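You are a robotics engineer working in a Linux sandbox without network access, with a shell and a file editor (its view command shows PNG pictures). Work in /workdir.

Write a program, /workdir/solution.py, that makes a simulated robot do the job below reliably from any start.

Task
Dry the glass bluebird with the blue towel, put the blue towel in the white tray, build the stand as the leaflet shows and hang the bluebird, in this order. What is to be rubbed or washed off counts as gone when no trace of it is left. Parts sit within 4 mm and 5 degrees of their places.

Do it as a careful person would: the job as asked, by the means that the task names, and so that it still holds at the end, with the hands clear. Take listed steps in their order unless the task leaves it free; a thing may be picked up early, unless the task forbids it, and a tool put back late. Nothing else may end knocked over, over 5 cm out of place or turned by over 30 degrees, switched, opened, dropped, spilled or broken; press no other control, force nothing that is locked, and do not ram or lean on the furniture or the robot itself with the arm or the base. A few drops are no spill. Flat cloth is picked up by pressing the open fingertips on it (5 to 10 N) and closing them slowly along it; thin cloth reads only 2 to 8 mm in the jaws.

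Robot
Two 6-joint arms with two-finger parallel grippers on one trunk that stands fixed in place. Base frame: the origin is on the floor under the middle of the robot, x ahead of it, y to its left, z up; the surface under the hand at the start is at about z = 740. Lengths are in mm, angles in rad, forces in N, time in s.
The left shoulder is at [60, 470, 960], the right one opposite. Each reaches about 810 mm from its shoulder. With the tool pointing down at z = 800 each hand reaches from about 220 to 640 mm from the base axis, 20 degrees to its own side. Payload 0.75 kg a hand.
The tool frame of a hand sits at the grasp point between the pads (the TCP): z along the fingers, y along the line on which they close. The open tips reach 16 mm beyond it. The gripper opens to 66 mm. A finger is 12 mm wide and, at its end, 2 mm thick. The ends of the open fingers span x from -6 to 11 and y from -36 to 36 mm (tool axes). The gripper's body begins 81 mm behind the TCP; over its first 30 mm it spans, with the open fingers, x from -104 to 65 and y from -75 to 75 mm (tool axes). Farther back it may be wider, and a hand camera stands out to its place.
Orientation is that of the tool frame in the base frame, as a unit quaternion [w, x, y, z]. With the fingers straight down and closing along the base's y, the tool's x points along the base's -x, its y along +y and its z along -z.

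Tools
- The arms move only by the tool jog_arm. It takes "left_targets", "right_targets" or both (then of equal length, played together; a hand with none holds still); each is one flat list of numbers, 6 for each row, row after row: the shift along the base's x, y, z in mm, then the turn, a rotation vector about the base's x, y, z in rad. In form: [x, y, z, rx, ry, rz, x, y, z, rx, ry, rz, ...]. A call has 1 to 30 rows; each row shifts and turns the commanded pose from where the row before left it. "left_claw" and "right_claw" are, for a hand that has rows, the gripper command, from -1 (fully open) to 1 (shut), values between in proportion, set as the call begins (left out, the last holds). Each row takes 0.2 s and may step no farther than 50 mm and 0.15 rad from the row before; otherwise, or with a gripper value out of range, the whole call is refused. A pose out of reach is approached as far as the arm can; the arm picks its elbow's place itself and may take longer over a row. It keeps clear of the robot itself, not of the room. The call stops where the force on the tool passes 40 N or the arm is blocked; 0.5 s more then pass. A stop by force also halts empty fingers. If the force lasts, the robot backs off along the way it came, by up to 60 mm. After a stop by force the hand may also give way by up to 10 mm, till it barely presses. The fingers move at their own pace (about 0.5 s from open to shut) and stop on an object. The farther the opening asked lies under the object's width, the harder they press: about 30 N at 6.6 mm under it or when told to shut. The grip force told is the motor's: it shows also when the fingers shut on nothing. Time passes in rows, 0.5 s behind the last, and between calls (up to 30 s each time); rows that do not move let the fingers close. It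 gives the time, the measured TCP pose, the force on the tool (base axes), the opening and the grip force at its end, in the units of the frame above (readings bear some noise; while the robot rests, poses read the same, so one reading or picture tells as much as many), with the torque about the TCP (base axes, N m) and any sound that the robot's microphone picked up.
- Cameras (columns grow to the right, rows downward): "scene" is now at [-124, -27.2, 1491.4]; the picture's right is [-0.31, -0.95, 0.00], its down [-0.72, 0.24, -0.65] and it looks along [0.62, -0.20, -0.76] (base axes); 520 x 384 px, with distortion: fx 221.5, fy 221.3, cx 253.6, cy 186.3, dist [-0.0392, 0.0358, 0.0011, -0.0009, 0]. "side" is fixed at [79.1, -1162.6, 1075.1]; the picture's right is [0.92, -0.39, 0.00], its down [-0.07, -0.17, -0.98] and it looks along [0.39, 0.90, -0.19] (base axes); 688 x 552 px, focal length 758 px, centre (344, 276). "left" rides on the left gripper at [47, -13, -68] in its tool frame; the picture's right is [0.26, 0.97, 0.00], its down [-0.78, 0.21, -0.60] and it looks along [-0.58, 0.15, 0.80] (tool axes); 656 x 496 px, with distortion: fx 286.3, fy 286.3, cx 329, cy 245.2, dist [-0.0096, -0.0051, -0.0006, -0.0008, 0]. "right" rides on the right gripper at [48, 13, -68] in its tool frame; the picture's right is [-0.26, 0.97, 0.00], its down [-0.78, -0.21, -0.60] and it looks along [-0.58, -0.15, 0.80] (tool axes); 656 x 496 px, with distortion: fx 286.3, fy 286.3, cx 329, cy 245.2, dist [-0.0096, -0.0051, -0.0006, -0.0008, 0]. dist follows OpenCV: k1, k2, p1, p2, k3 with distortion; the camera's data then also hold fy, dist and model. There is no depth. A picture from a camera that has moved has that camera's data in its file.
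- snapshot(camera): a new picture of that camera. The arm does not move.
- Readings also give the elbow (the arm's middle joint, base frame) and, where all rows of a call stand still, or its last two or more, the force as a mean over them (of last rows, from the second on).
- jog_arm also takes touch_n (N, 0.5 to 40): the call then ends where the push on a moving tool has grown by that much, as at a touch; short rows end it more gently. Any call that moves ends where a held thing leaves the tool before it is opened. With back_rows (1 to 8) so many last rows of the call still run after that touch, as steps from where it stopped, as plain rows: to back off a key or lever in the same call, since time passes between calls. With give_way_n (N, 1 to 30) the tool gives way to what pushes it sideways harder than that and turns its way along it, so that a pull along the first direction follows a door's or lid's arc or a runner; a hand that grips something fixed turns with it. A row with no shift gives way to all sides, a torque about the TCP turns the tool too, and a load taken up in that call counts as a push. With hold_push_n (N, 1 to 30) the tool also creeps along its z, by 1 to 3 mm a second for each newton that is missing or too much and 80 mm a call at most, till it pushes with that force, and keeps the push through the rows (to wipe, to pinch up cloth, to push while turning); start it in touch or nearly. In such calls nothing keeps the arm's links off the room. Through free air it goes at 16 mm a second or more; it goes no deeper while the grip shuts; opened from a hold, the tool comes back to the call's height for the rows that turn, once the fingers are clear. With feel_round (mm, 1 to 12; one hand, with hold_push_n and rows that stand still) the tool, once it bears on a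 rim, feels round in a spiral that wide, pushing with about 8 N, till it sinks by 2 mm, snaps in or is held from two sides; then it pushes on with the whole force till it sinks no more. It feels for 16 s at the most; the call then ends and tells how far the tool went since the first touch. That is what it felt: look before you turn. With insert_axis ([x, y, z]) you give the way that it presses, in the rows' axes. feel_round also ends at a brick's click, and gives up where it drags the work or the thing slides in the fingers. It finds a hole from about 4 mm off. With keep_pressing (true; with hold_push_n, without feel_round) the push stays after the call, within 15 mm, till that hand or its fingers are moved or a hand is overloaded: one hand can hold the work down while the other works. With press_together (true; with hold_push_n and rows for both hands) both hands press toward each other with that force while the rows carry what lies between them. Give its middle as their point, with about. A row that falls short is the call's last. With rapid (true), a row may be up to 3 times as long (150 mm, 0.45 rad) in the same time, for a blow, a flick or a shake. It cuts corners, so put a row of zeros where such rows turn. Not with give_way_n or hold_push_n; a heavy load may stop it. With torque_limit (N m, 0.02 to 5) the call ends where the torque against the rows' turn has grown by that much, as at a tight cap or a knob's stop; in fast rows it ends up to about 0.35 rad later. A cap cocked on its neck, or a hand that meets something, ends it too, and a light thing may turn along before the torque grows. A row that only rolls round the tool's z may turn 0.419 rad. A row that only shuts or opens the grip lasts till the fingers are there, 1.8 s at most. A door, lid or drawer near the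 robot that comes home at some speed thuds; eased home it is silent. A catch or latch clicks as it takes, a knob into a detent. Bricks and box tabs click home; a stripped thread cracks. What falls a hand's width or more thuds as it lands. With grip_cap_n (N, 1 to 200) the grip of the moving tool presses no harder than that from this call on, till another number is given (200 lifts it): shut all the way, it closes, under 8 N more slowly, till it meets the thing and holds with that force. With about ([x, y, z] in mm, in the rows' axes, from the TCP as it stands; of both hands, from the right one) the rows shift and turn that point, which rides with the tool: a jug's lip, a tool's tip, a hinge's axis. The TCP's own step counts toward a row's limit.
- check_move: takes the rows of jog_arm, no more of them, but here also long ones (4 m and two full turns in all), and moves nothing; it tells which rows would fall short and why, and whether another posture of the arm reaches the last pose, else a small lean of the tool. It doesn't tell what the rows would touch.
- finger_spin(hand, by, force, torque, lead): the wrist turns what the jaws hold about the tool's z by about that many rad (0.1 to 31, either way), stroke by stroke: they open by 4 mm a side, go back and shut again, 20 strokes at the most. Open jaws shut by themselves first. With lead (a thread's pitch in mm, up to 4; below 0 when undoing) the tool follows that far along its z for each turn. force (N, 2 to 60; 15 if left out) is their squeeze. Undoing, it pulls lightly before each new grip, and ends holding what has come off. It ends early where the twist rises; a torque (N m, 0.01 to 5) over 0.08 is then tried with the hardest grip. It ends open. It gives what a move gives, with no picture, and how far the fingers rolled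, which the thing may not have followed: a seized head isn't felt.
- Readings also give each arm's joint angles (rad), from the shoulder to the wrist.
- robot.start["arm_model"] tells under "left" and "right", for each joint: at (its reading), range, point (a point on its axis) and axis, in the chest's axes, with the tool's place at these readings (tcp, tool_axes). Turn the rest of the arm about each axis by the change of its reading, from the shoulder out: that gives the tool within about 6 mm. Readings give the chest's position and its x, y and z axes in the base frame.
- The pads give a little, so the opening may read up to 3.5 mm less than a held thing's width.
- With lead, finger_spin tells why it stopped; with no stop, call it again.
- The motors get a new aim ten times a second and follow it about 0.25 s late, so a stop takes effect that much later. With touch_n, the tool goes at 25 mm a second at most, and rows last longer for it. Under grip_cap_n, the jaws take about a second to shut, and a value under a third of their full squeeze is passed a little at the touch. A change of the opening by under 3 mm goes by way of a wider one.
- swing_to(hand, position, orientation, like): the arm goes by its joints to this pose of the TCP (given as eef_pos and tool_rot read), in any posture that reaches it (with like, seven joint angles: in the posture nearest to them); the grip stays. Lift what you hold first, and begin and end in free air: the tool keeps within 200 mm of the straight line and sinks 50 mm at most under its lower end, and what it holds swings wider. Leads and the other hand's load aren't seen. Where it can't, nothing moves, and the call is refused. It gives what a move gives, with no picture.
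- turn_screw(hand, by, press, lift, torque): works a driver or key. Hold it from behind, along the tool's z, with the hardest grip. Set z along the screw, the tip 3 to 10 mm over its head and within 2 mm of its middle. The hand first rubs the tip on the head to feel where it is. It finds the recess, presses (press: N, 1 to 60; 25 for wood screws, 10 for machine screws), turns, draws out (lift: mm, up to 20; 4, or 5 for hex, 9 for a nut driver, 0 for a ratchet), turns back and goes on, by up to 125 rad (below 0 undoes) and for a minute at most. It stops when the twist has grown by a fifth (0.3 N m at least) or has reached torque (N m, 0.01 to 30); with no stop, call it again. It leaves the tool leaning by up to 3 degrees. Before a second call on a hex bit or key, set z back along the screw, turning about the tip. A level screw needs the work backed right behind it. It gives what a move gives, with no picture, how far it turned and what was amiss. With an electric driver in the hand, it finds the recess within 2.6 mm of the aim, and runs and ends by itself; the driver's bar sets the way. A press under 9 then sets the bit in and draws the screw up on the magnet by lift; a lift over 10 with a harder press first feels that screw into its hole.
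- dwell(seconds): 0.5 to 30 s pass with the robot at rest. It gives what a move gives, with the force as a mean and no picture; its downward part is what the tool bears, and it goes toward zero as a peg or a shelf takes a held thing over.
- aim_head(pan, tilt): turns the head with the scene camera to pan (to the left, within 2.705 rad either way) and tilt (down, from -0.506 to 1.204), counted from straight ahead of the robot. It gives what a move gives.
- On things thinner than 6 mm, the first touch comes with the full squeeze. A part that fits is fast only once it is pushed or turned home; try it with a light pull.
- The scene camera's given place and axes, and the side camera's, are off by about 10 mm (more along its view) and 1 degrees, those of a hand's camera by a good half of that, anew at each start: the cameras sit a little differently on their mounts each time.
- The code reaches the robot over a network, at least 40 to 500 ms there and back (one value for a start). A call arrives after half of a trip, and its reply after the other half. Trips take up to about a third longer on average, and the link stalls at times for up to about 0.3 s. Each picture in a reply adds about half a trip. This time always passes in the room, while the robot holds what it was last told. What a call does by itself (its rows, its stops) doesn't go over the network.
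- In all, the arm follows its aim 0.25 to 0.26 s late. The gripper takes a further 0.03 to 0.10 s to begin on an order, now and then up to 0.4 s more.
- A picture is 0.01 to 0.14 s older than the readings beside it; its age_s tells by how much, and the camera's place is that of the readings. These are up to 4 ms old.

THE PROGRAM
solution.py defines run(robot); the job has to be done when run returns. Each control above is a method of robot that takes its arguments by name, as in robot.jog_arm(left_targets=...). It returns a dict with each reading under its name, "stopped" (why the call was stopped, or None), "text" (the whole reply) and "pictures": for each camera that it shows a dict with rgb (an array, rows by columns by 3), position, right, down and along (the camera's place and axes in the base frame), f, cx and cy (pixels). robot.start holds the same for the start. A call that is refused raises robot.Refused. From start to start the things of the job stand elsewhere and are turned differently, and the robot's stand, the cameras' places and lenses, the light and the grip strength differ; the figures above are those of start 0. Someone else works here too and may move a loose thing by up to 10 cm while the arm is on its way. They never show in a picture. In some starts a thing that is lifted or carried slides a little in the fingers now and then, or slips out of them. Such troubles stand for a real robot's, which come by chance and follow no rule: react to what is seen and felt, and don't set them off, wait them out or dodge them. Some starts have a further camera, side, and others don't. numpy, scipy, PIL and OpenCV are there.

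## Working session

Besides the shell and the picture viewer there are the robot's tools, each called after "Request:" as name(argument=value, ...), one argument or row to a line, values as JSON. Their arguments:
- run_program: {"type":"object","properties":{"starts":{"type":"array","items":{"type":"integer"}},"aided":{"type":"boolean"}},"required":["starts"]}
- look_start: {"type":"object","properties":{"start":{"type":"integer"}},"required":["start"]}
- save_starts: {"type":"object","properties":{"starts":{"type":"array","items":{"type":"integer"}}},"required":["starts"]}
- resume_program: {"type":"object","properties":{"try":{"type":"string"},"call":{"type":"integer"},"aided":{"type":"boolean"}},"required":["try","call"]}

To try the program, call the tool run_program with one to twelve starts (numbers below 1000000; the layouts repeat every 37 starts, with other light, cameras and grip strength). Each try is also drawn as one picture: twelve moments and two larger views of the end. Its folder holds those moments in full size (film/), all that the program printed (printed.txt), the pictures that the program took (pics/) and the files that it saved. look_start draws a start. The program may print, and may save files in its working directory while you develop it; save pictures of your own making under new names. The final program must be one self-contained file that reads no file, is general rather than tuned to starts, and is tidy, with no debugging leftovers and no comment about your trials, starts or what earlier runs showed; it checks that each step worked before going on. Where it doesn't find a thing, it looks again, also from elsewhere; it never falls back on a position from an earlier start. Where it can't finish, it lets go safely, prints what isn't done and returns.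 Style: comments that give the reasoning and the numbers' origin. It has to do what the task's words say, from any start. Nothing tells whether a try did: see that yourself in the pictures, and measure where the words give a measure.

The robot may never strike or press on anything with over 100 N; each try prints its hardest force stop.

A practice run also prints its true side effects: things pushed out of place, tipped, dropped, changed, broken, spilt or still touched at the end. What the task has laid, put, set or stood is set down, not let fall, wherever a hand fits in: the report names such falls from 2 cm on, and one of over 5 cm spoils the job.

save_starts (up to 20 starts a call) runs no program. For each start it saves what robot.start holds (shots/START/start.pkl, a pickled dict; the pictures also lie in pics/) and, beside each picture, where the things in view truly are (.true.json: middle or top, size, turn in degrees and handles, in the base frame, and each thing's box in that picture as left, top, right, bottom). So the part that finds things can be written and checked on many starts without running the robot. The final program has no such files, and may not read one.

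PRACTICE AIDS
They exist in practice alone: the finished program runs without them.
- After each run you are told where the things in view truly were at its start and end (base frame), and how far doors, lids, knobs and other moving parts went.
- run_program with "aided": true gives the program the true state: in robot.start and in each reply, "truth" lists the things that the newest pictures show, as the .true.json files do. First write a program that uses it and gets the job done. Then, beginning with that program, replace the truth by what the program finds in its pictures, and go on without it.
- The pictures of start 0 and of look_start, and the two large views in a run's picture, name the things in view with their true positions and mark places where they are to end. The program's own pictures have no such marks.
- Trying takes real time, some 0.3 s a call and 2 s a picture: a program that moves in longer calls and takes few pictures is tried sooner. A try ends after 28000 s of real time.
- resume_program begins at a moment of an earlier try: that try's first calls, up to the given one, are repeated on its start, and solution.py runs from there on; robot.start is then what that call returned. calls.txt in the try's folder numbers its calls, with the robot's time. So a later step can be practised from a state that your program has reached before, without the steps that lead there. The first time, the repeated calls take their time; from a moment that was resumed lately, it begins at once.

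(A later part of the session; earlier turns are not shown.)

```bash
cd /workdir && cat src/d_things.py src/d_things_search.py
```

```text
# ----------------------------------------------------------------------------------------------
# How the things can be held. A grasp is the tool's pose in the thing's frame.
# ----------------------------------------------------------------------------------------------
PAD_X = 3.5         # the middle of the pads, along the tool's x


def degrees(*a):
    return np.radians(np.arange(*a))


def leaning(tilt, toward, down=-EZ):
    return np.cos(tilt) * down + np.sin(tilt) * toward


class Grasps:
    """Each entry: the point between the pads, the line on which they close, the way the fingers
    point, how far the tips reach past that point, the thing's width there, and a cost. That gives
    two holds. poses are all the ways for the open hand to stand, and hold tells what each leads to.
    With slants it may stand askew, which reaches farther; the pads then square the thing up as they
    close. It opens by play more than the width, or where room is short by only TIGHT, and always
    comes along the thing's faces. give is by how much the hold may be shallower than it should."""

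    def __init__(self, entries, slants=(), play=16.0, give=0.0):
        point, closing, way, depth, width, cost = (np.repeat(column, 2, axis=0) for column in zip(*entries))
        closing = unit(closing) * np.resize((1, -1), len(cost))[:, None]
        lean, twist, room = np.array([(*slant, room) for slant in ((0, 0), *slants) for room in (play, TIGHT)[:1 + (give > 0)]]).T
        R = np.stack([np.cross(closing, way), closing, way], -1)[:, None] @ about(0, lean) @ about(2, twist)
        poses = pose(point[:, None] - PAD_X * R[..., 0] - (16 - depth)[:, None, None] * R[..., 2], R)
        self.holds, self.widths, self.hold_costs, self.play, self.give = poses[:, 0], width, cost, play, give
        self.poses, self.hold = poses.reshape(-1, 4, 4), np.repeat(np.arange(len(cost)), len(room))
        self.ways, self.slants = way[self.hold], np.tile(np.hypot(lean, twist), len(cost))
        self.costs = (cost[:, None] + 1.5 * (room < play)).ravel() + (1.5 + 3 * self.slants) * (self.slants > 0)
        self.openings = (width[:, None] + room + 14 * (np.abs(lean) + np.abs(twist))).ravel()      # 14 mm: about a pad's diagonal
        self.opening = width.max() + play

    def over(self, place, floor):
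        """The tool poses for a thing at place, each raised as far as it must and may be to keep the
        fingertips 0.8 mm over the floor, and these rises."""
        T = place @ self.poses
        up = np.c_[T[:, 2, 0], -np.abs(T[:, 2, 1]), T[:, 2, 2]]         # for the lower finger
        lowest = T[:, 2, 3] + up[:, 1] * self.openings / 2 + (up @ FINGER_BALLS[:, :3].T - FINGER_BALLS[:, 3]).min(1)
        rise = np.clip(floor + 0.8 - lowest, 0, self.give)
        return shifted(T, rise[:, None] * EZ), rise


TIGHT = 6.0
SLANTS = [np.radians((lean, twist)) for lean in (-26, -13, 0, 13, 26) for twist in (-24, -12, 0, 12, 24) if lean or twist]


def rod_grasps():
    """A little above the middle; the shallow ones are for a rod that lies on the table."""
    deep = [(110, tilt, 10, 0) for tilt in degrees(45, 106, 15)]
    shallow = [(z, tilt, 3.5 - 5.5 * abs(np.cos(tilt)), 1.5 + abs(z - 100) / 30) for z in (25, 60, 100, 140, 175) for tilt in degrees(30, 151, 20)]
    return Grasps([(z * EZ, heading(a + np.pi / 2), leaning(tilt, heading(a)), depth, 9.5, 0.4 * abs(tilt - 1.3) + cost)
                   for a in degrees(0, 360, 15) for z, tilt, depth, cost in deep + shallow], np.radians([(0, -20), (0, 20)]), give=1.5)


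def bar_grasps():
    return Grasps([(vec(x, 0, 0), np.cross(down, EX), leaning(tilt, EX, down), 4.5 - 1.5 * abs(tilt), 15.6, 0.5 * abs(tilt) + abs(x) / 60 + abs(down[1]))
                   for tilt in degrees(-60, 61, 12) for x in (-80, -40, 0, 40, 80) for down in (EZ, -EZ, EY, -EY)], SLANTS, give=5.0)


def hook_grasps():
    """By the cube's two free sides; else by its front and back, with the tips stopping 2.5 mm short
    of the wire's axis; else, only to move it, by the peg."""
    sides = [(vec(0, 0, 8), EX, leaning(tilt, EY), 4, 13.6, 0.3 * abs(tilt)) for tilt in degrees(-180, 180, 8)]
    front = [(WIRE[0] * EZ, EY, leaning(tilt, EX), -2.5, 13.6, 0.8 + 0.25 * (10 - abs(6.7 * np.sin(tilt)) - abs(1.05 + 7.25 * np.cos(tilt))))
             for tilt in degrees(-180, 180, 8)]
    peg = [(vec(0, 0, -11), closing, leaning(tilt, np.cross(closing, EZ), EZ), 3, 5.8, 1.5) for closing in (EX, EY) for tilt in degrees(-96, 97, 8)]
    return Grasps(sides + front + peg, SLANTS, 14.0, 3.0)


def bird_grasps():
    """By its rim, from either face, between two points that face each other. Best is across the tail's
    root, with one pad in the notch behind it and one on the belly; the others are for a bird that has
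    fallen. The lower corner of a leaning fingertip is aimed at the points, 1 mm over what the bird lies on."""
    pairs = [((-7, -30), (36.5, -30), 0), ((-29, 27), (-29, -3.5), 3), ((-8.5, -35), (34.5, -57), 4), ((-11.5, 35), (14, 41), 4),
             ((-38, 30), (-45, 3), 4), ((-25, -67), (3, -70), 4)]
    entries = []
    for (a, b, cost), down, tilt in itertools.product(pairs, (-EZ, EZ), degrees(-50, 51, 10)):
        a, b = vec(*a, 2.5), vec(*b, 2.5)
        along = np.cross(EZ, unit(b - a))
        entries.append(((a + b) / 2 + 5.2 * np.sin(tilt) * along, b - a, leaning(tilt, along, down),
                        (1.5 - 4 * abs(np.sin(tilt))) / np.cos(tilt), norm(b - a), cost + abs(tilt) + 6 * tilt ** 2))
    return Grasps(entries, play=10.0, give=0.8)


def base_grasps():
    """The slab is too wide for the jaws, so the base is held by a socket; the tips stay 2.5 mm off the slab."""
    return Grasps([(vec(x, 0, 29), heading(a + np.pi / 2), leaning(tilt, heading(a)), (6 - 5 * np.sin(tilt)) / np.cos(tilt), 2 * SOCKET_RADIUS, 0.5 * tilt)
                   for x in (-SOCKET_X, SOCKET_X) for a in degrees(0, 360, 15) for tilt in degrees(0, 46, 15)])


def towel_grasps():
    """In its middle, with the lower corner of the fingertips 4 mm over what it lies on."""
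    return Grasps([(vec(0, 0, 4 + 5 * np.sin(tilt)), heading(a + np.pi / 2), leaning(tilt, heading(a)), 0, 2, 1.5 * tilt + 0.2 * abs(np.sin(a)))
                   for a in degrees(0, 360, 15) for tilt in degrees(0, 41, 10)], play=64.0)


# ----------------------------------------------------------------------------------------------
# What the things look like from afar: groups of points that should show a colour class, or not
# ----------------------------------------------------------------------------------------------
def grid(xs, ys, z):
    return np.array([(x, y, z) for x in xs for y in ys], float)


def border(x0, x1, y0, y1, z, step):
    corners = np.array([(x0, y0, z), (x1, y0, z), (x1, y1, z), (x0, y1, z)], float)
    return np.vstack([spaced(a, b, step) for a, b in zip(corners, np.roll(corners, -1, 0))])


def ring(centre, radius, n):
    return np.array([centre + radius * heading(a) for a in np.arange(n) * 2 * np.pi / n])


def pane_middles(contrast):
    return np.array([0.35 * corners[k] + 0.65 * corners.mean(0) for c, corners in PANES if c is contrast for k in (0, len(corners) // 2)])


def on_sheet(points):
    return at(SHEET_FRAME, points[:, [0, 2, 1]])


SHEET_FRAME = pose(R=about(0, -np.arctan2(LEAFLET_TOP[1], LEAFLET_TOP[2])))
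LOOKS = {
    "base": [("warm", grid(range(-28, 29, 14), (-35, -27), SLAB_TOP)), ("dark", border(-92, 92, -17, 38, SLAB_TOP, 22)),
             ("warm", np.vstack([ring(vec(x, 0, SOCKET_TOP), 7, 6) for x in (-SOCKET_X, SOCKET_X)])),
             ("not dark", border(-116, 116, -61, 61, 10, 24))],
    "upright": [("brass", spaced(vec(0, 0, 0), vec(0, 0, ROD_LENGTH), 10)),
                ("not brass", np.vstack([spaced(vec(0, y, 0), vec(0, y, ROD_LENGTH), 30) for y in (-13, 13)]))],
    "holder": [("warm", border(-13, 120, -9, 9, 30, 16)), ("not warm", border(-38, 145, -36, 36, 18, 20)),
               *[("warm", spaced(vec(x, 0, 60), vec(x, 0, 180), 15)) for x in HOLDER_HOLES]],
    "bar": [("warm", border(-86, 86, -4, 4, 4, 12)), ("not warm", border(-103, 103, -21, 21, 0, 14))],
    "cube": [("brass", np.vstack([np.zeros(3), ring(0, 4.5, 6)])), ("not brass", ring(0, 19, 14))],
    "bird": [("navy", pane_middles(BLUE)), ("warm", pane_middles(WARM)), ("not dark", pane_middles(BRIGHT)),
             ("not navy", border(-62, 56, -90, 78, BIRD_FACE, 24))],
    "tray": [("white", grid(range(-75, 76, 25), range(-60, 61, 24), 5)), ("not white", border(-108, 108, -96, 96, 12, 22))],
    "leaflet": [("dark", on_sheet(grid(range(70, 181, 22), (50, 92), 0))), ("dark", on_sheet(spaced(vec(-68, 54, 0), vec(10, 34, 0), 12))),
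                ("white", on_sheet(border(-195, 195, 14, 285, 0, 25))), ("white", on_sheet(grid((-98, 34), range(20, 121, 20), 0))),
                ("not white", np.vstack([grid(range(-200, 201, 40), (-18,), 0), grid((-232, 232), range(-5, 36, 10), 0)]))],
}


class Kind:
    """rests: the ways it may lie on the table. twins: the poses that look much the same from afar.
    covers: the solids whose colours might be taken for another thing's."""

    def __init__(self, edges=(), solids=(), grasps=None, rests=(np.eye(4),), twins=(), covers=slice(None)):
        self.edges, self.solids, self.grasps, self.rests, self.twins = edges, solids, grasps, np.array(rests), (np.eye(4), *twins)
        self.covers = solids[covers]
        self.balls = np.vstack([np.zeros((0, 4))] + [box.balls() for box in solids])
        self.corners = np.vstack([np.zeros((0, 3))] + [at(box.frame, box.half * list(itertools.product((-1, 1), repeat=3))) for box in solids])


# The hook lies as an arch on its peg and wire (leaning by 32 degrees), on a side, on its back or on its head.
HOOK_RESTS = [pose((0, 0, 16.8), about(0, 0.56)), pose((0, 0, 6.9), about(1, np.pi / 2)), pose((0, 0, 6.9), about(1, -np.pi / 2)),
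              pose((0, 0, 6.9), about(0, -np.pi / 2)), pose((0, 0, CUBE), about(0, np.pi))]
FACE_DOWN = pose(RING, about(1, np.pi)) @ pose(-RING)       # the bird turned over about its ring
KINDS = {
    "base": Kind(BASE, [Box((-100, -45, 0), (100, 45, SLAB_TOP)), Box((-36, -41, 19), (36, -21, 21))]
                 + [Box((x - 9.7, -9.7, SLAB_TOP), (x + 9.7, 9.7, SOCKET_TOP)) for x in (-SOCKET_X, SOCKET_X)], base_grasps(), covers=slice(1, None)),
    "upright": Kind(ROD, [Box((-4.5, -4.5, z), (4.5, 4.5, z + ROD_LENGTH / 2)) for z in (0, ROD_LENGTH / 2)], rod_grasps(),
                    [pose((-ROD_LENGTH / 2, 0, 4.7), about(1, np.pi / 2))], [pose((0, 0, ROD_LENGTH), about(0, np.pi))]),
    "holder": Kind(HOLDER, [Box((-19, -16, 0), (126, 16, HOLDER_TOP))]),
    "bar": Kind(BAR, [Box((x, -8, -8), (x + 90, 8, 8)) for x in (-90, 0)], bar_grasps(),
                [pose((0, 0, BAR_HALF), about(0, a)) for a in (0, 0, 0, np.pi / 2)], [pose(R=about(0, np.pi / 2))]),
    "hook": Kind(HOOK, [Box((-6.7, -6.7, 0), (6.7, 6.7, CUBE)), Box((-3, -3, -PEG), (3, 3, 0)), Box((-1.5, -43, 0), (1.5, -6.7, 7.5))],
                 hook_grasps(), HOOK_RESTS),
    "bird": Kind(BIRD, [Box((-53, -12, 0), (47, 36, 5)), Box((-8, 36, 0), (22, 66, 5)), Box((-7, 66, 1), (6, 82, 4)),
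                        Box((-3, -46, 0), (33, -12, 5)), Box((-25, -82, 0), (33, -46, 5))], bird_grasps(), [np.eye(4), FACE_DOWN]),
    "block": Kind(BLOCK, [Box((-39, -70, 0), (39, 56, BLOCK_TOP))]),
    "tray": Kind(TRAY, [Box((-96, -83, 0), (96, 83, 4))] + [Box((x - 5, -83, 0), (x + 5, 83, 24)) for x in (-91, 91)]
                 + [Box((-96, y - 5, 0), (96, y + 5, 24)) for y in (-78, 78)], twins=[pose(R=about(2, np.pi / 2))], covers=slice(0)),
    "towel": Kind((), [Box((-75, -85, 0), (75, 85, 20))], towel_grasps(), covers=slice(0)),
    "leaflet": Kind(LEAFLET, [Box((-LEAFLET_HALF, -3, 0), (LEAFLET_HALF, 60, norm(LEAFLET_TOP)), SHEET_FRAME)]),
}
KINDS.update({"finger%+d" % s: Kind(FINGERS[s]) for s in (-1, 1)})


# The parts' places in the base's frame, in the leaflet's order. An upright sinks 30 mm into its
# socket, the bar rests on the uprights' shoulders and the hook points to the name plate's side.
RODS = ("first upright", "second upright")
SEAT = 4.0
BAR_HEIGHT = SEAT + ROD_SHOULDER + BAR_HALF
PARTS = {RODS[0]: pose((-SOCKET_X, 0, SEAT)), RODS[1]: pose((SOCKET_X, 0, SEAT)), "bar": pose((0, 0, BAR_HEIGHT)),
         "hook": pose((0, 0, BAR_HEIGHT + BAR_HALF))}
RING_DROP = 4.9     # the ring is 12 mm wide inside and the wire 2.2 mm thick
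# How things sit in one another: the pose, its spread (from the play in the joint) and the parent.
SEATS = {**{rod: (PARTS[rod], vec(0.2, 0.2, 0.2, 0.012, 0.012, 0.001), "base") for rod in RODS},
         "bar": (PARTS["bar"], vec(2, 2, 0.7, 0.02, 0.005, 0.02), "base"),
         "hook": (pose((0, 0, BAR_HALF)), vec(0.3, 0.3, 0.5, 0.03, 0.03, 0.05), "bar"),
         "bird": (pose(WIRE[2] - RING_DROP * EZ, about(0, np.pi / 2)) @ pose(-RING), spread_about(vec(1.5, 1.5, 1, 0.08, 0.08, 0.2), -RING[1] * EZ), "hook")}
STORED = {rod: (pose((x, 0, HOLDER_FLOOR)), vec(0.7, 0.7, 0.3, 0.012, 0.012, 0.001), "holder") for rod, x in zip(RODS, HOLDER_HOLES[::-1])}


def kind_of(name):
    return KINDS[name.split()[-1]]


# ----------------------------------------------------------------------------------------------
# Searching pictures for a thing, with no guess of where it is
# ----------------------------------------------------------------------------------------------
def on_table(p):
    """The part of the table that the arms can work on."""
    return (p[..., 0] > 190) & (p[..., 0] < 900) & (p[..., 1] > -850) & (p[..., 1] < 560)


def climb(poses, score, steps, rng, keep=60):
    """Random hill climbing from the best of the poses; steps gives each round's spread."""
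    values = score(poses)
    for spread in steps:
        best = np.argsort(-values)[:keep]
        poses, values, keep = poses[best], values[best], max(8, int(0.8 * keep))
        d = rng.normal(size=(600 // len(best), len(best), 6)) * spread
        tried = pose(poses[:, :3, 3] + d[..., :3], about(2, d[..., 5]) @ about(1, d[..., 4]) @ about(0, d[..., 3]) @ poses[:, :3, :3])
        tried = np.concatenate([poses[None], tried])
        values = score(tried.reshape(-1, 4, 4)).reshape(len(tried), -1)
        poses, values = tried[values.argmax(0), np.arange(len(best))], values.max(0)
    return poses[values.argmax()], float(values.max())


class Sight:
    """A view together with the depth at which known things and the other arm cover it."""

    def __init__(self, view, boxes):
        self.view, self.eye = view, view.camera[:3, 3]
        rays = view.ray(np.mgrid[1.5:view.width:4, 1.5:view.height:4].T)
        depth = np.min([np.full(rays.shape[:2], 1e4)] + [box.entry(self.eye, rays, 3.0) for box in boxes], 0)
        for *centre, radius in view.arms:
            along = rays @ (centre - self.eye)
            depth[(along > 0) & (norm(centre - self.eye) ** 2 - along ** 2 < radius ** 2)] = 0
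        self.depth = np.where(view.hidden, 0, cv2.resize(depth, (view.width, view.height), interpolation=cv2.INTER_NEAREST))
        self.depth[[0, -1]] = self.depth[:, [0, -1]] = 0

    def read(self, points, image, behind=20.0):
        """The image at the points, and whether these are in sight. What is known hides a point
        unless it lies more than behind past it, for there the colour is that thing's own."""
        u, v = np.moveaxis(np.clip(self.view.pixel(points) + 0.5, 0, (self.view.width - 1, self.view.height - 1)).astype(int), -1, 0)
        return image[v, u], self.depth[v, u] > np.linalg.norm(points - self.eye, axis=-1) + behind

    def trust(self, points):
        """Flat and far views mislead: things overlap in them, and an error of the camera weighs more."""
        line = self.eye - points
        far = np.linalg.norm(line, axis=-1)
        return ramp(line[..., 2] / far, 0.25, 0.7) * ramp(far, 900, 350)

    def off_brass(self):
        """How many pixels each pixel lies outside (below 0: inside) the brass, glints filled in."""
        brass = ndimage.binary_fill_holes(cv2.GaussianBlur(self.view.colours["brass"], (0, 0), 0.7) > 0.42)
        return np.where(brass, 0.5 - ndimage.distance_transform_edt(brass), ndimage.distance_transform_edt(~brass) - 0.5)

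    def hook_misfit(self, cube, rng):
        """A function of hook poses: by how many mm, on average, the hook sticks out of the brass
        and the brass about the cube out of the hook."""
        scale = (cube - self.eye) @ self.view.camera[:3, 2] / self.view.focal[0]
        pixels = np.argwhere((self.off_brass < 0) & (self.depth > norm(cube - self.eye) + 30))[:, ::-1]
        pixels = pixels[np.linalg.norm(pixels - self.view.pixel(cube), axis=1) * scale < 55]
        pixels = rng.permutation(pixels)[:70].astype(np.float32)

        def misfit(poses):
            centres = at(poses, HOOK_BALLS[:, :3])
            off, seen = self.read(centres, self.off_brass, 0)
            out = np.where(seen, np.clip(off * scale + 0.8 * HOOK_BALLS[:, 3], 0, 8), 1.5).mean(1)
            if not len(pixels):
                return out + 8
            apart = np.linalg.norm(self.view.pixel(centres).astype(np.float32)[:, None] - pixels[:, None], axis=-1)
            return out + np.clip((apart * scale - HOOK_BALLS[:, 3]).min(-1), 0, 6).mean(1)
        return misfit


def colour_at(sights, colour, points, trusts, unseen=0.45):
    """How far the points show a colour class, as a mean over the views that see them."""
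    total, weight = 0.03 * unseen, 0.03
    for sight, trust in zip(sights, trusts):
        values, seen = sight.read(points, sight.view.colours[colour.split()[-1]])
        total, weight = total + trust * seen * (1 - values if colour.startswith("not") else values), weight + trust * seen
    return total / weight


def likeness(sights, looks, poses):
    """From 0 to 1; a geometric mean, so that each group of points must agree."""
    trusts = [sight.trust(at(poses, looks[0][1].mean(0)[None]) * (1, 1, 0) + TABLE * EZ) for sight in sights]
    return np.exp(np.mean([np.log(0.03 + colour_at(sights, colour, at(poses, points), trusts).mean(-1)) for colour, points in looks], 0)) - 0.03


def search(sights, looks, rests, rng, allowed=on_table):
    """The likeliest pose and its likeness. Each guess puts a point of the first group on a pixel
    of its colour."""
    (colour, points), guesses = looks[0], []
    for sight in sights:
        pixels, n = np.argwhere((sight.view.colours[colour] > 0.5) & (sight.depth > 0))[:, ::-1], 1000 + 4000 // len(sights)
        spots = sight.view.on_level(pixels, TABLE + at(rests[0], points)[:, 2].mean())
        # Far pixels cover more of the table, so they are drawn more often.
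        chance = sight.trust(spots) * allowed(spots) * sight.read(spots, sight.depth, 0)[1] * ((spots - sight.eye) ** 2).sum(1)
        if chance.any():
            guess = pose(R=about(2, rng.uniform(-np.pi, np.pi, n))) @ rests[rng.integers(len(rests), size=n)]
            offsets = at(guess, points)[np.arange(n), rng.integers(len(points), size=n)]
            spots = sight.view.on_level(rng.choice(pixels, n, p=chance / chance.sum()), TABLE + offsets[:, 2:])
            guesses.append(shifted(guess, spots - offsets))
    if not guesses:
        return None, 0.0
    size = np.linalg.norm(points - points.mean(0), axis=1).max() + 40
    middle = pose(np.vstack([p for _, p in looks]).mean(0))       # turn about the middle
    best, value = climb(np.vstack(guesses) @ middle, lambda T: likeness(sights, looks, T @ inv(middle)) * allowed(T[:, :3, 3]),
                        [s * size / 120 * vec(1, 1, 0, 0, 0, 1.3 / size) for s in (14, 12, 10, 8, 6, 5, 4, 3, 2, 1.5)], rng)
    return best @ inv(middle), value


def find_cube(sights, rng, allowed):
    """The middle of the hook's cube, which may lie on the table or lean on something, and its likeness."""
    T, value = search(sights, LOOKS["cube"], pose(np.outer((15, 7, 11, 19, 23, 28, 34), EZ)), rng, allowed)
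    return (None if T is None else T[:3, 3]), value


# About the middle of its cube.
HOOK_MIDDLE = pose((0, 0, CUBE / 2))
HOOK_BALLS = np.vstack([[(0, 0, CUBE / 2, 7)], [(x, y, CUBE / 2 + z, 3.5) for x in (-3.6, 3.6) for y in (-3.6, 3.6) for z in (-4, 4)],
                        balls_along((0, 0, -3), (0, 0, -16.5), 3.0), *[balls_along(a, b, 1.2, 4.5)[1:] for a, b in zip(WIRE, WIRE[1:])]])
HOOK_BALLS[:, 2] -= CUBE / 2


def find_hook(sights, cube, rng):
    """The pose in which the hook best explains the brass in close views, and its misfit. It may
    lie, stand or lean in any way, so all turns are tried."""
    misfits = [sight.hook_misfit(cube, rng) for sight in sights]

    def score(poses):
        sunk = np.clip(TABLE - 1.5 - (at(poses, HOOK_BALLS[:, :3])[..., 2] - HOOK_BALLS[:, 3]).min(1), 0, None)
        return -sum(misfit(poses) for misfit in misfits) / len(misfits) - 0.1 * sunk

    best, value = climb(pose(cube + 1.5 * rng.normal(size=(3000, 3)), Rotation.random(3000, rng).as_matrix()), score,
                        [s * vec(1, 1, 1, 0.08, 0.08, 0.08) for s in (3, 2.5, 2.5, 2, 2, 1.5, 1.5, 1, 1, 0.7, 0.7, 0.5, 0.4, 0.3)], rng)
    return best @ inv(HOOK_MIDDLE), -value


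def find_towel(sights, step=4):
    """The pose of the largest light blue patch (y along its longer side). A patch that runs out
    of sight has no known middle and does not count."""
    cells = np.mgrid[190:900:step, -700:560:step, TABLE + 10:TABLE + 11].T[0]
    trusts = [sight.trust(cells) for sight in sights]
    blue, open_ = (colour_at(sights, "blue", cells, trusts, unseen) for unseen in (0, 1))
    labels, count = ndimage.label(ndimage.binary_opening(ndimage.binary_closing(blue > 0.4, iterations=2), iterations=2))
    if not count:
        return None
    cloth = labels == 1 + np.argmax(np.bincount(labels.ravel())[1:])
    rim = ndimage.binary_dilation(cloth, iterations=3) & ~cloth
    if cloth.sum() * step ** 2 < 60 * 80 or np.mean((open_ - blue)[rim] > 0.5) > 0.3:
        return None
    middle, (width, length), angle = cv2.minAreaRect(cells[cloth][:, :2].astype(np.float32))
    return flat(*(cells[cloth][:, :2].mean(0) + middle) / 2, np.radians(angle + 90 * (width > length)))


def bare_up_to(sights, x, y, step=5):
    """The y down to which the table is seen to be bare, from x outward and from y to the right."""
    cells = np.mgrid[x:680:step, y:y - 300:-step, TABLE:TABLE + 1].T[0]
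    covered = colour_at(sights, "bare", cells, [sight.trust(cells) for sight in sights], 0) < 0.4
    return y - step * np.sum(np.cumsum(covered.sum(1) * step > 15) == 0)


def glints(view, T, step=0.4):
    """For each pane of the bird at T its brightest small spot, in units of the table's brightness;
    NaN where the pane is out of sight. Dry glass is even, while each bead of water glints."""
    plane = np.mgrid[-60:55:step, -90:75:step, BIRD_FACE:BIRD_FACE + 1].T[0]
    pixels = view.pixel(at(T, plane))
    face = cv2.GaussianBlur(view.sample(pixels), (0, 0), 0.3 / step)
    spots = cv2.morphologyEx(face, cv2.MORPH_TOPHAT, cv2.getStructuringElement(cv2.MORPH_ELLIPSE, (9, 9))).mean(-1)
    peaks, seen, out = spots == ndimage.maximum_filter(spots, 5), view.sees(pixels, 8), []
    for _, corners in PANES:
        pane = cv2.fillPoly(np.zeros(spots.shape, np.uint8), [np.round((corners[:, :2] - plane[0, 0, :2]) / step).astype(np.int32)], 1)
        inner = cv2.distanceTransform(pane, cv2.DIST_L2, 5) * step > 2.0        # clear of the bright lead
        out.append((spots * peaks)[inner & seen].max() if seen[inner].mean() > 0.8 else np.nan)
    return np.array(out)
```

```bash
cd /workdir && cat src/f_arm.py
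```

```text
# ----------------------------------------------------------------------------------------------
# The arms. All poses given to an Arm are true ones; it turns them into commands.
# ----------------------------------------------------------------------------------------------
# A joint stays put until its command leads by the edge of a friction band: LAG_WIDTH to either
# side of a middle that gravity shifts by LAG_SAG for each 300 mm of the joint's lever. Both were
# measured in slow steps to and fro; they differ by a third from one start to another.
LAG_WIDTH = vec(0.002, 0.011, 0.006, 0.002, 0.003, 0.002)
LAG_SAG = vec(0, 0.011, 0.005, 0.012, 0.004, 0)
LAG_LOCAL = vec(0.0015, 0.004, 0.003, 0.003, 0.003, 0.002)      # what that leaves open at one posture
SEEN_STEP = vec(0.0011, 0.0011, 0.0013, 0.003, 0.002, 0.004)    # a smaller change is lost in the encoders' steps


def arm_jacobian(side, q):
    T = forward(side, q + 1e-4 * np.vstack([np.zeros(6), np.eye(6)]))[0]
    return np.c_[T[1:, :3, 3] - T[0, :3, 3], turn_of(T[1:, :3, :3] @ T[0, :3, :3].T)].T / 1e-4


class Lag:
    """A Kalman filter on how far the commands lead the joints. Its state: the error of the tracked
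    command (the robot never tells it), then for each joint the sag, the width and both edges' rest."""

    def __init__(self, side):
        self.side = side
        self.x = np.r_[np.zeros(6), LAG_SAG, LAG_WIDTH, np.zeros(12)]
        self.P = np.diag(np.r_[np.zeros(6), 0.3 * LAG_SAG, 0.3 * LAG_WIDTH, LAG_LOCAL, LAG_LOCAL] ** 2)

    def lose_command(self):
        self.P[:6], self.P[:, :6] = 0, 0
        self.P[:6, :6] = np.diag(loose(6.0, 0.012) ** 2)

    def rows(self, q, push):
        J = arm_jacobian(self.side, q)
        frame = np.eye(6)
        frame[3:, 3:] = forward(self.side, q)[0][:3, :3]
        return np.hstack([-np.linalg.solve(J, frame)] + [np.diag(d) for d in (J[2] / 300, push, (1 + push) / 2, (1 - push) / 2)])

    def lead(self, q, push):
        return self.rows(q, push) @ self.x

    def learn(self, q, push, lead, which, way):
        """Takes in the leads of the joints that slid; returns the tracked command's correction."""
        keep = np.exp(-0.02 - way / 0.4)
        self.x[18:] *= keep
        self.P[18:] *= keep
        self.P[:, 18:] *= keep
        self.P[18:, 18:] += np.diag(np.tile(LAG_LOCAL, 2) ** 2) * (1 - keep ** 2)
        H = self.rows(q, push)[which]
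        noise = (0.5 * SEEN_STEP + min(way, 0.3) * 0.008)[which]        # a fast joint coasts into its band
        gain = self.P @ H.T @ np.linalg.inv(H @ self.P @ H.T + np.diag(noise ** 2))
        self.x += gain @ np.clip(lead[which] - H @ self.x, -0.04, 0.04)
        self.P -= gain @ H @ self.P
        error, self.x[:6] = self.x[:6].copy(), 0
        return error


class Arm:
    def __init__(self, rig, side):
        self.rig, self.side, self.belief = rig, side, rig.belief
        self.held, self.least_gap, self.grey = None, 0.0, None
        self.way_on, self.way_back = [], []         # tool poses that it is about to pass, and that lead out of touch
        self.lens = View(rig.last["pictures"][side])
        self.told_mount = inv(self.reading()) @ self.lens.told
        self.lag = Lag(side)
        self.belief.put(side, ARM_ERROR, ARM_SPREAD)
        self.belief.put(side + " slack", np.zeros(6), SLACK_SPREAD)
        self.belief.put(side + " camera", self.told_mount, MOUNT_SPREAD, side)
        self.belief.move_arm(side, inverse(side, self.reading()))
        self.guess_command()

    def guess_command(self):
        q, self.push = self.belief.joints[self.side], np.zeros(6)
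        self.command = forward(self.side, q + self.lag.lead(q, self.push))[0]
        self.lag.lose_command()

    def value(self, name):
        return self.rig.last[self.side + "_" + name]

    def reading(self):
        w, x, y, z = self.value("tool_rot")
        return pose(self.value("eef_pos"), Rotation.from_quat([x, y, z, w]).as_matrix())

    @property
    def tool(self):
        return self.belief[self.side]

    @property
    def opening(self):
        return max(float(self.value("finger_gap")), 0.0)

    def read_joints(self, T):
        """The joint readings at which the tool truly stands at T (any array of poses)."""
        want = inverse(self.side, T)
        q = want - self.belief.value[self.side][:6]
        for _ in range(3):
            q = q + np.nan_to_num(want - inverse(self.side, self.belief.tool_at(self.side, q)))
        return q

    @property
    def other(self):
        return self.rig.right if self.side == "left" else self.rig.left

    @property
    def posture(self):
        return inverse(self.side, self.tool)

    def balls(self, q, opening=None, load=True):
        T, elbow, wrist = forward(self.side, q)
        own = [finger_balls(self.opening if opening is None else opening), palm_balls(self.side)]
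        if load and self.held:
            own.append(moved_balls(self.belief.value[self.held], kind_of(self.held).balls))
        return np.concatenate([moved_balls(T, part) for part in own] + [link_balls(self.side, elbow, wrist)], -2)

    def room(self, q, ignore=(), opening=None, load=True):
        """The least gap to anything, the other arm included, for any array of true postures."""
        mine = self.balls(np.nan_to_num(q), opening, load)
        least = clearance(mine, self.rig.obstacles(ignore))
        if "other arm" not in ignore:
            theirs = self.other.balls(inverse(self.other.side, np.array([self.other.tool, *self.other.way_on]))).reshape(-1, 4)
            theirs = theirs[np.isfinite(theirs).all(1)]
            flat_ = mine.reshape(-1, 4)
            square = (flat_[:, :3] ** 2).sum(1)[:, None] + (theirs[:, :3] ** 2).sum(1) - 2 * flat_[:, :3] @ theirs[:, :3].T
            gaps = (np.sqrt(np.maximum(square, 0)) - theirs[:, 3]).min(1) - flat_[:, 3]
            least = np.minimum(least, gaps.reshape(mine.shape[:-1]).min(-1) - 8)
        return least

    def strain(self, T, opening, ignore=(), slack=0.0):
        """A cost for each of an array of tool poses: it grows toward the joints' limits and toward
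        things near the fingers or the arm, and is infinite where the empty hand cannot be."""
        q = inverse(self.side, T)
        bend, palm = joint_room(q) + 0.02 * slack, palm_balls(self.side)
        cost, ok = np.full(bend.shape, np.inf), bend > 0.03
        ok &= (T[..., 2, :3] @ palm[:, :3].T + T[..., 2, 3:] - palm[:, 3]).min(-1) > TABLE
        if ok.any():
            cases, again = np.unique(np.round(np.c_[q[ok], np.broadcast_to(opening, ok.shape)[ok]], 4), axis=0, return_inverse=True)
            balls, n = self.balls(cases[:, :6], cases[:, 6], load=False), 2 * len(FINGER_BALLS)
            boxes = self.rig.obstacles(ignore)
            fingers, rest = (clearance(part, boxes)[again.ravel()] + slack for part in (balls[:, :n], balls[:, n:]))
            cost[ok] = np.where((fingers > 0) & (rest > 3), 0.25 / (bend[ok] + 0.1) + 1 / (np.abs(fingers) + 0.7) + 8 / (np.abs(rest) + 3), np.inf)
        return cost

    def worst_strain(self, stages, opening, ignore=(), slack=0.0):
        """The largest strain over several such arrays."""
        cost = self.strain(stages[0], opening, ignore, slack)
        for T in stages[1:]:
            ok = np.isfinite(cost)
            cost[ok] = np.maximum(cost[ok], self.strain(T[ok], np.broadcast_to(opening, ok.shape)[ok], ignore, slack))
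        return cost

    def send(self, commands, **options):
        """Plays commanded poses. It is a trouble if the arm is stopped or loses what it holds."""
        for k in range(0, len(commands), 30):
            rows, before = [], self.reading()
            for T in commands[k:k + 30]:
                rows += [float(x) for x in gap_between(self.command, T)]
                self.command = T
            try:
                reply = self.rig.call("jog_arm", **{self.side + "_targets": rows}, **options)
                stopped = reply["stopped"] or ("out of reach" if "out of reach" in reply["text"] else None)
            except self.rig.robot.Refused as refusal:
                stopped = str(refusal)
            if "hold_push_n" in options:        # the push stays, so the command has crept on with the tool
                self.command = shifted(self.command, self.reading()[:3, 3] - before[:3, 3])
                self.lag.lose_command()
            elif stopped:
                self.guess_command()
            self.rig.check_grips()
            if stopped and "feel_round" not in options:
                raise Trouble("the %s arm was stopped: %s" % (self.side, stopped))

    def follow(self, poses):
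        """Moves through true poses, one to a row. Each joint's command leads by what friction will
        hold back, and a first row takes that up where a joint turns round."""
        before = self.belief.joints[self.side]
        q = np.vstack([before, self.read_joints(np.array(poses))])
        if not np.isfinite(q).all():
            raise Trouble("a pose is out of the %s arm's reach" % self.side)
        commands, anchor, moved = [], before.copy(), np.zeros(6)
        for k in range(1, len(q)):
            ahead = q[min(k + 1, len(q) - 1)] - anchor
            moves = np.abs(ahead) > SEEN_STEP
            push = np.where(moves, np.sign(ahead), self.push if k > 1 else 0)
            anchor = np.where(moves, q[k], anchor)
            if k == 1 and np.any(push * (push - self.push)):
                commands.append(q[0] + self.lag.lead(q[0], push))
            moved = np.where(push == self.push, moved, 0) + q[k] - q[k - 1]
            self.push = push
            commands.append(q[k] + self.lag.lead(q[k], push))
        commands += commands[-1:]
        rows, last = [], self.command
        for T in forward(self.side, np.array(commands))[0]:
            d = gap_between(last, T)
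            n = int(max(norm(d[:3]) / 49, norm(d[3:]) / 0.148)) + 1
            rows += [nudged(last, d * (k + 1) / n) for k in range(n)]
            last = T
        self.send(rows)
        if not self.rig.touching:
            now = self.belief.joints[self.side]
            short = (q[-1] - now) * self.push
            told = (moved * self.push - short > 0.5 * SEEN_STEP) | (short > SEEN_STEP)
            error = self.lag.learn(now, self.push, commands[-1] - now, told & (self.push != 0), norm(q[-1] - before))
            self.command = pose(self.command[:3, 3] + error[:3], self.command[:3, :3] @ turn(error[3:]))

    def line(self, *poses, speed=40.0):
        """In straight lines through the poses, at about that many mm a second."""
        rows = []
        for start, end in zip((self.tool, *poses), poses):
            d = gap_between(start, end)
            n = int(max(norm(d[:3]), 150 * norm(d[3:])) / (0.2 * speed)) + 1
            rows += [nudged(start, d * (k + 1) / n) for k in range(n)]
        self.follow(rows)

    def miss(self, T, point=(0, 0, 0)):
        """How far a point of the tool frame is from where it would be at T."""
        return norm(at(self.tool, point) - at(T, point))

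    def settle(self, T, tolerance=0.8, point=(0, 0, 0)):
        for _ in range(3):
            self.line(T, speed=25)
            if self.miss(T, point) < tolerance:
                break

    def travel(self, T, margin=20.0, speed=180.0):
        """To T through free air; tells whether there was a way."""
        start, goal = self.posture, inverse(self.side, T)
        if joint_room(goal) < -0.05:
            return False
        ends = np.array([start, goal])
        tight, places = self.room(ends) - 1.5, forward(self.side, ends)[0][:, :3, 3]
        if tight[1] < -1.5:
            return False

        def free(q):        # the margin may be less near an end that has less room itself
            far = np.linalg.norm(forward(self.side, q)[0][:, None, :3, 3] - places, axis=-1)
            return self.room(q) > np.minimum(margin, (tight + 0.15 * far).min(1))

        path = find_path(start, goal, free, self.rig.rng)
        if path is None:
            return False
        dense = forward(self.side, np.vstack([np.linspace(a, b, int(norm(b - a) / 0.01) + 2)[1:] for a, b in zip(path, path[1:])]))[0]
        steps = np.maximum(np.linalg.norm(np.diff(dense[:, :3, 3], axis=0), axis=1),
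                           300 * np.linalg.norm(np.diff(dense[:, :3, :3], axis=0), axis=(1, 2)) / np.sqrt(2))
        way = np.r_[0, np.cumsum(steps)]
        n = int(way[-1] / (0.2 * speed)) + 3
        share = np.arange(1, n + 1) / n
        share -= np.sin(2 * np.pi * share) / (2 * np.pi) * min(1.0, 3.0 / n + 0.15)    # ease in and out
        self.way_back = []
        self.follow(dense[np.minimum(np.searchsorted(way, share * way[-1] - 1e-6), len(dense) - 1)])
        return True

    def jaws(self, opening, **options):
        self.send([self.command], **{self.side + "_claw": float(np.clip(1 - opening / 33.0, -1, 1))}, **options)

    def look(self):
        view = View(self.rig.robot.snapshot(camera=self.side)["pictures"][self.side])
        self.belief.move_arm(self.side, inverse(self.side, view.told @ inv(self.told_mount)))
        view.name, view.camera = self.side + " camera", self.belief[self.side + " camera"]
        view.hidden = finger_mask(view, self.belief.value[view.name], self.opening)
        view.arms = self.other.balls(self.other.posture, load=False)
        if self.grey is None:       # the first look is at the table, and the exposure never changes
            self.grey = view.table_colour()
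        view.balance(self.grey)
        return view
```

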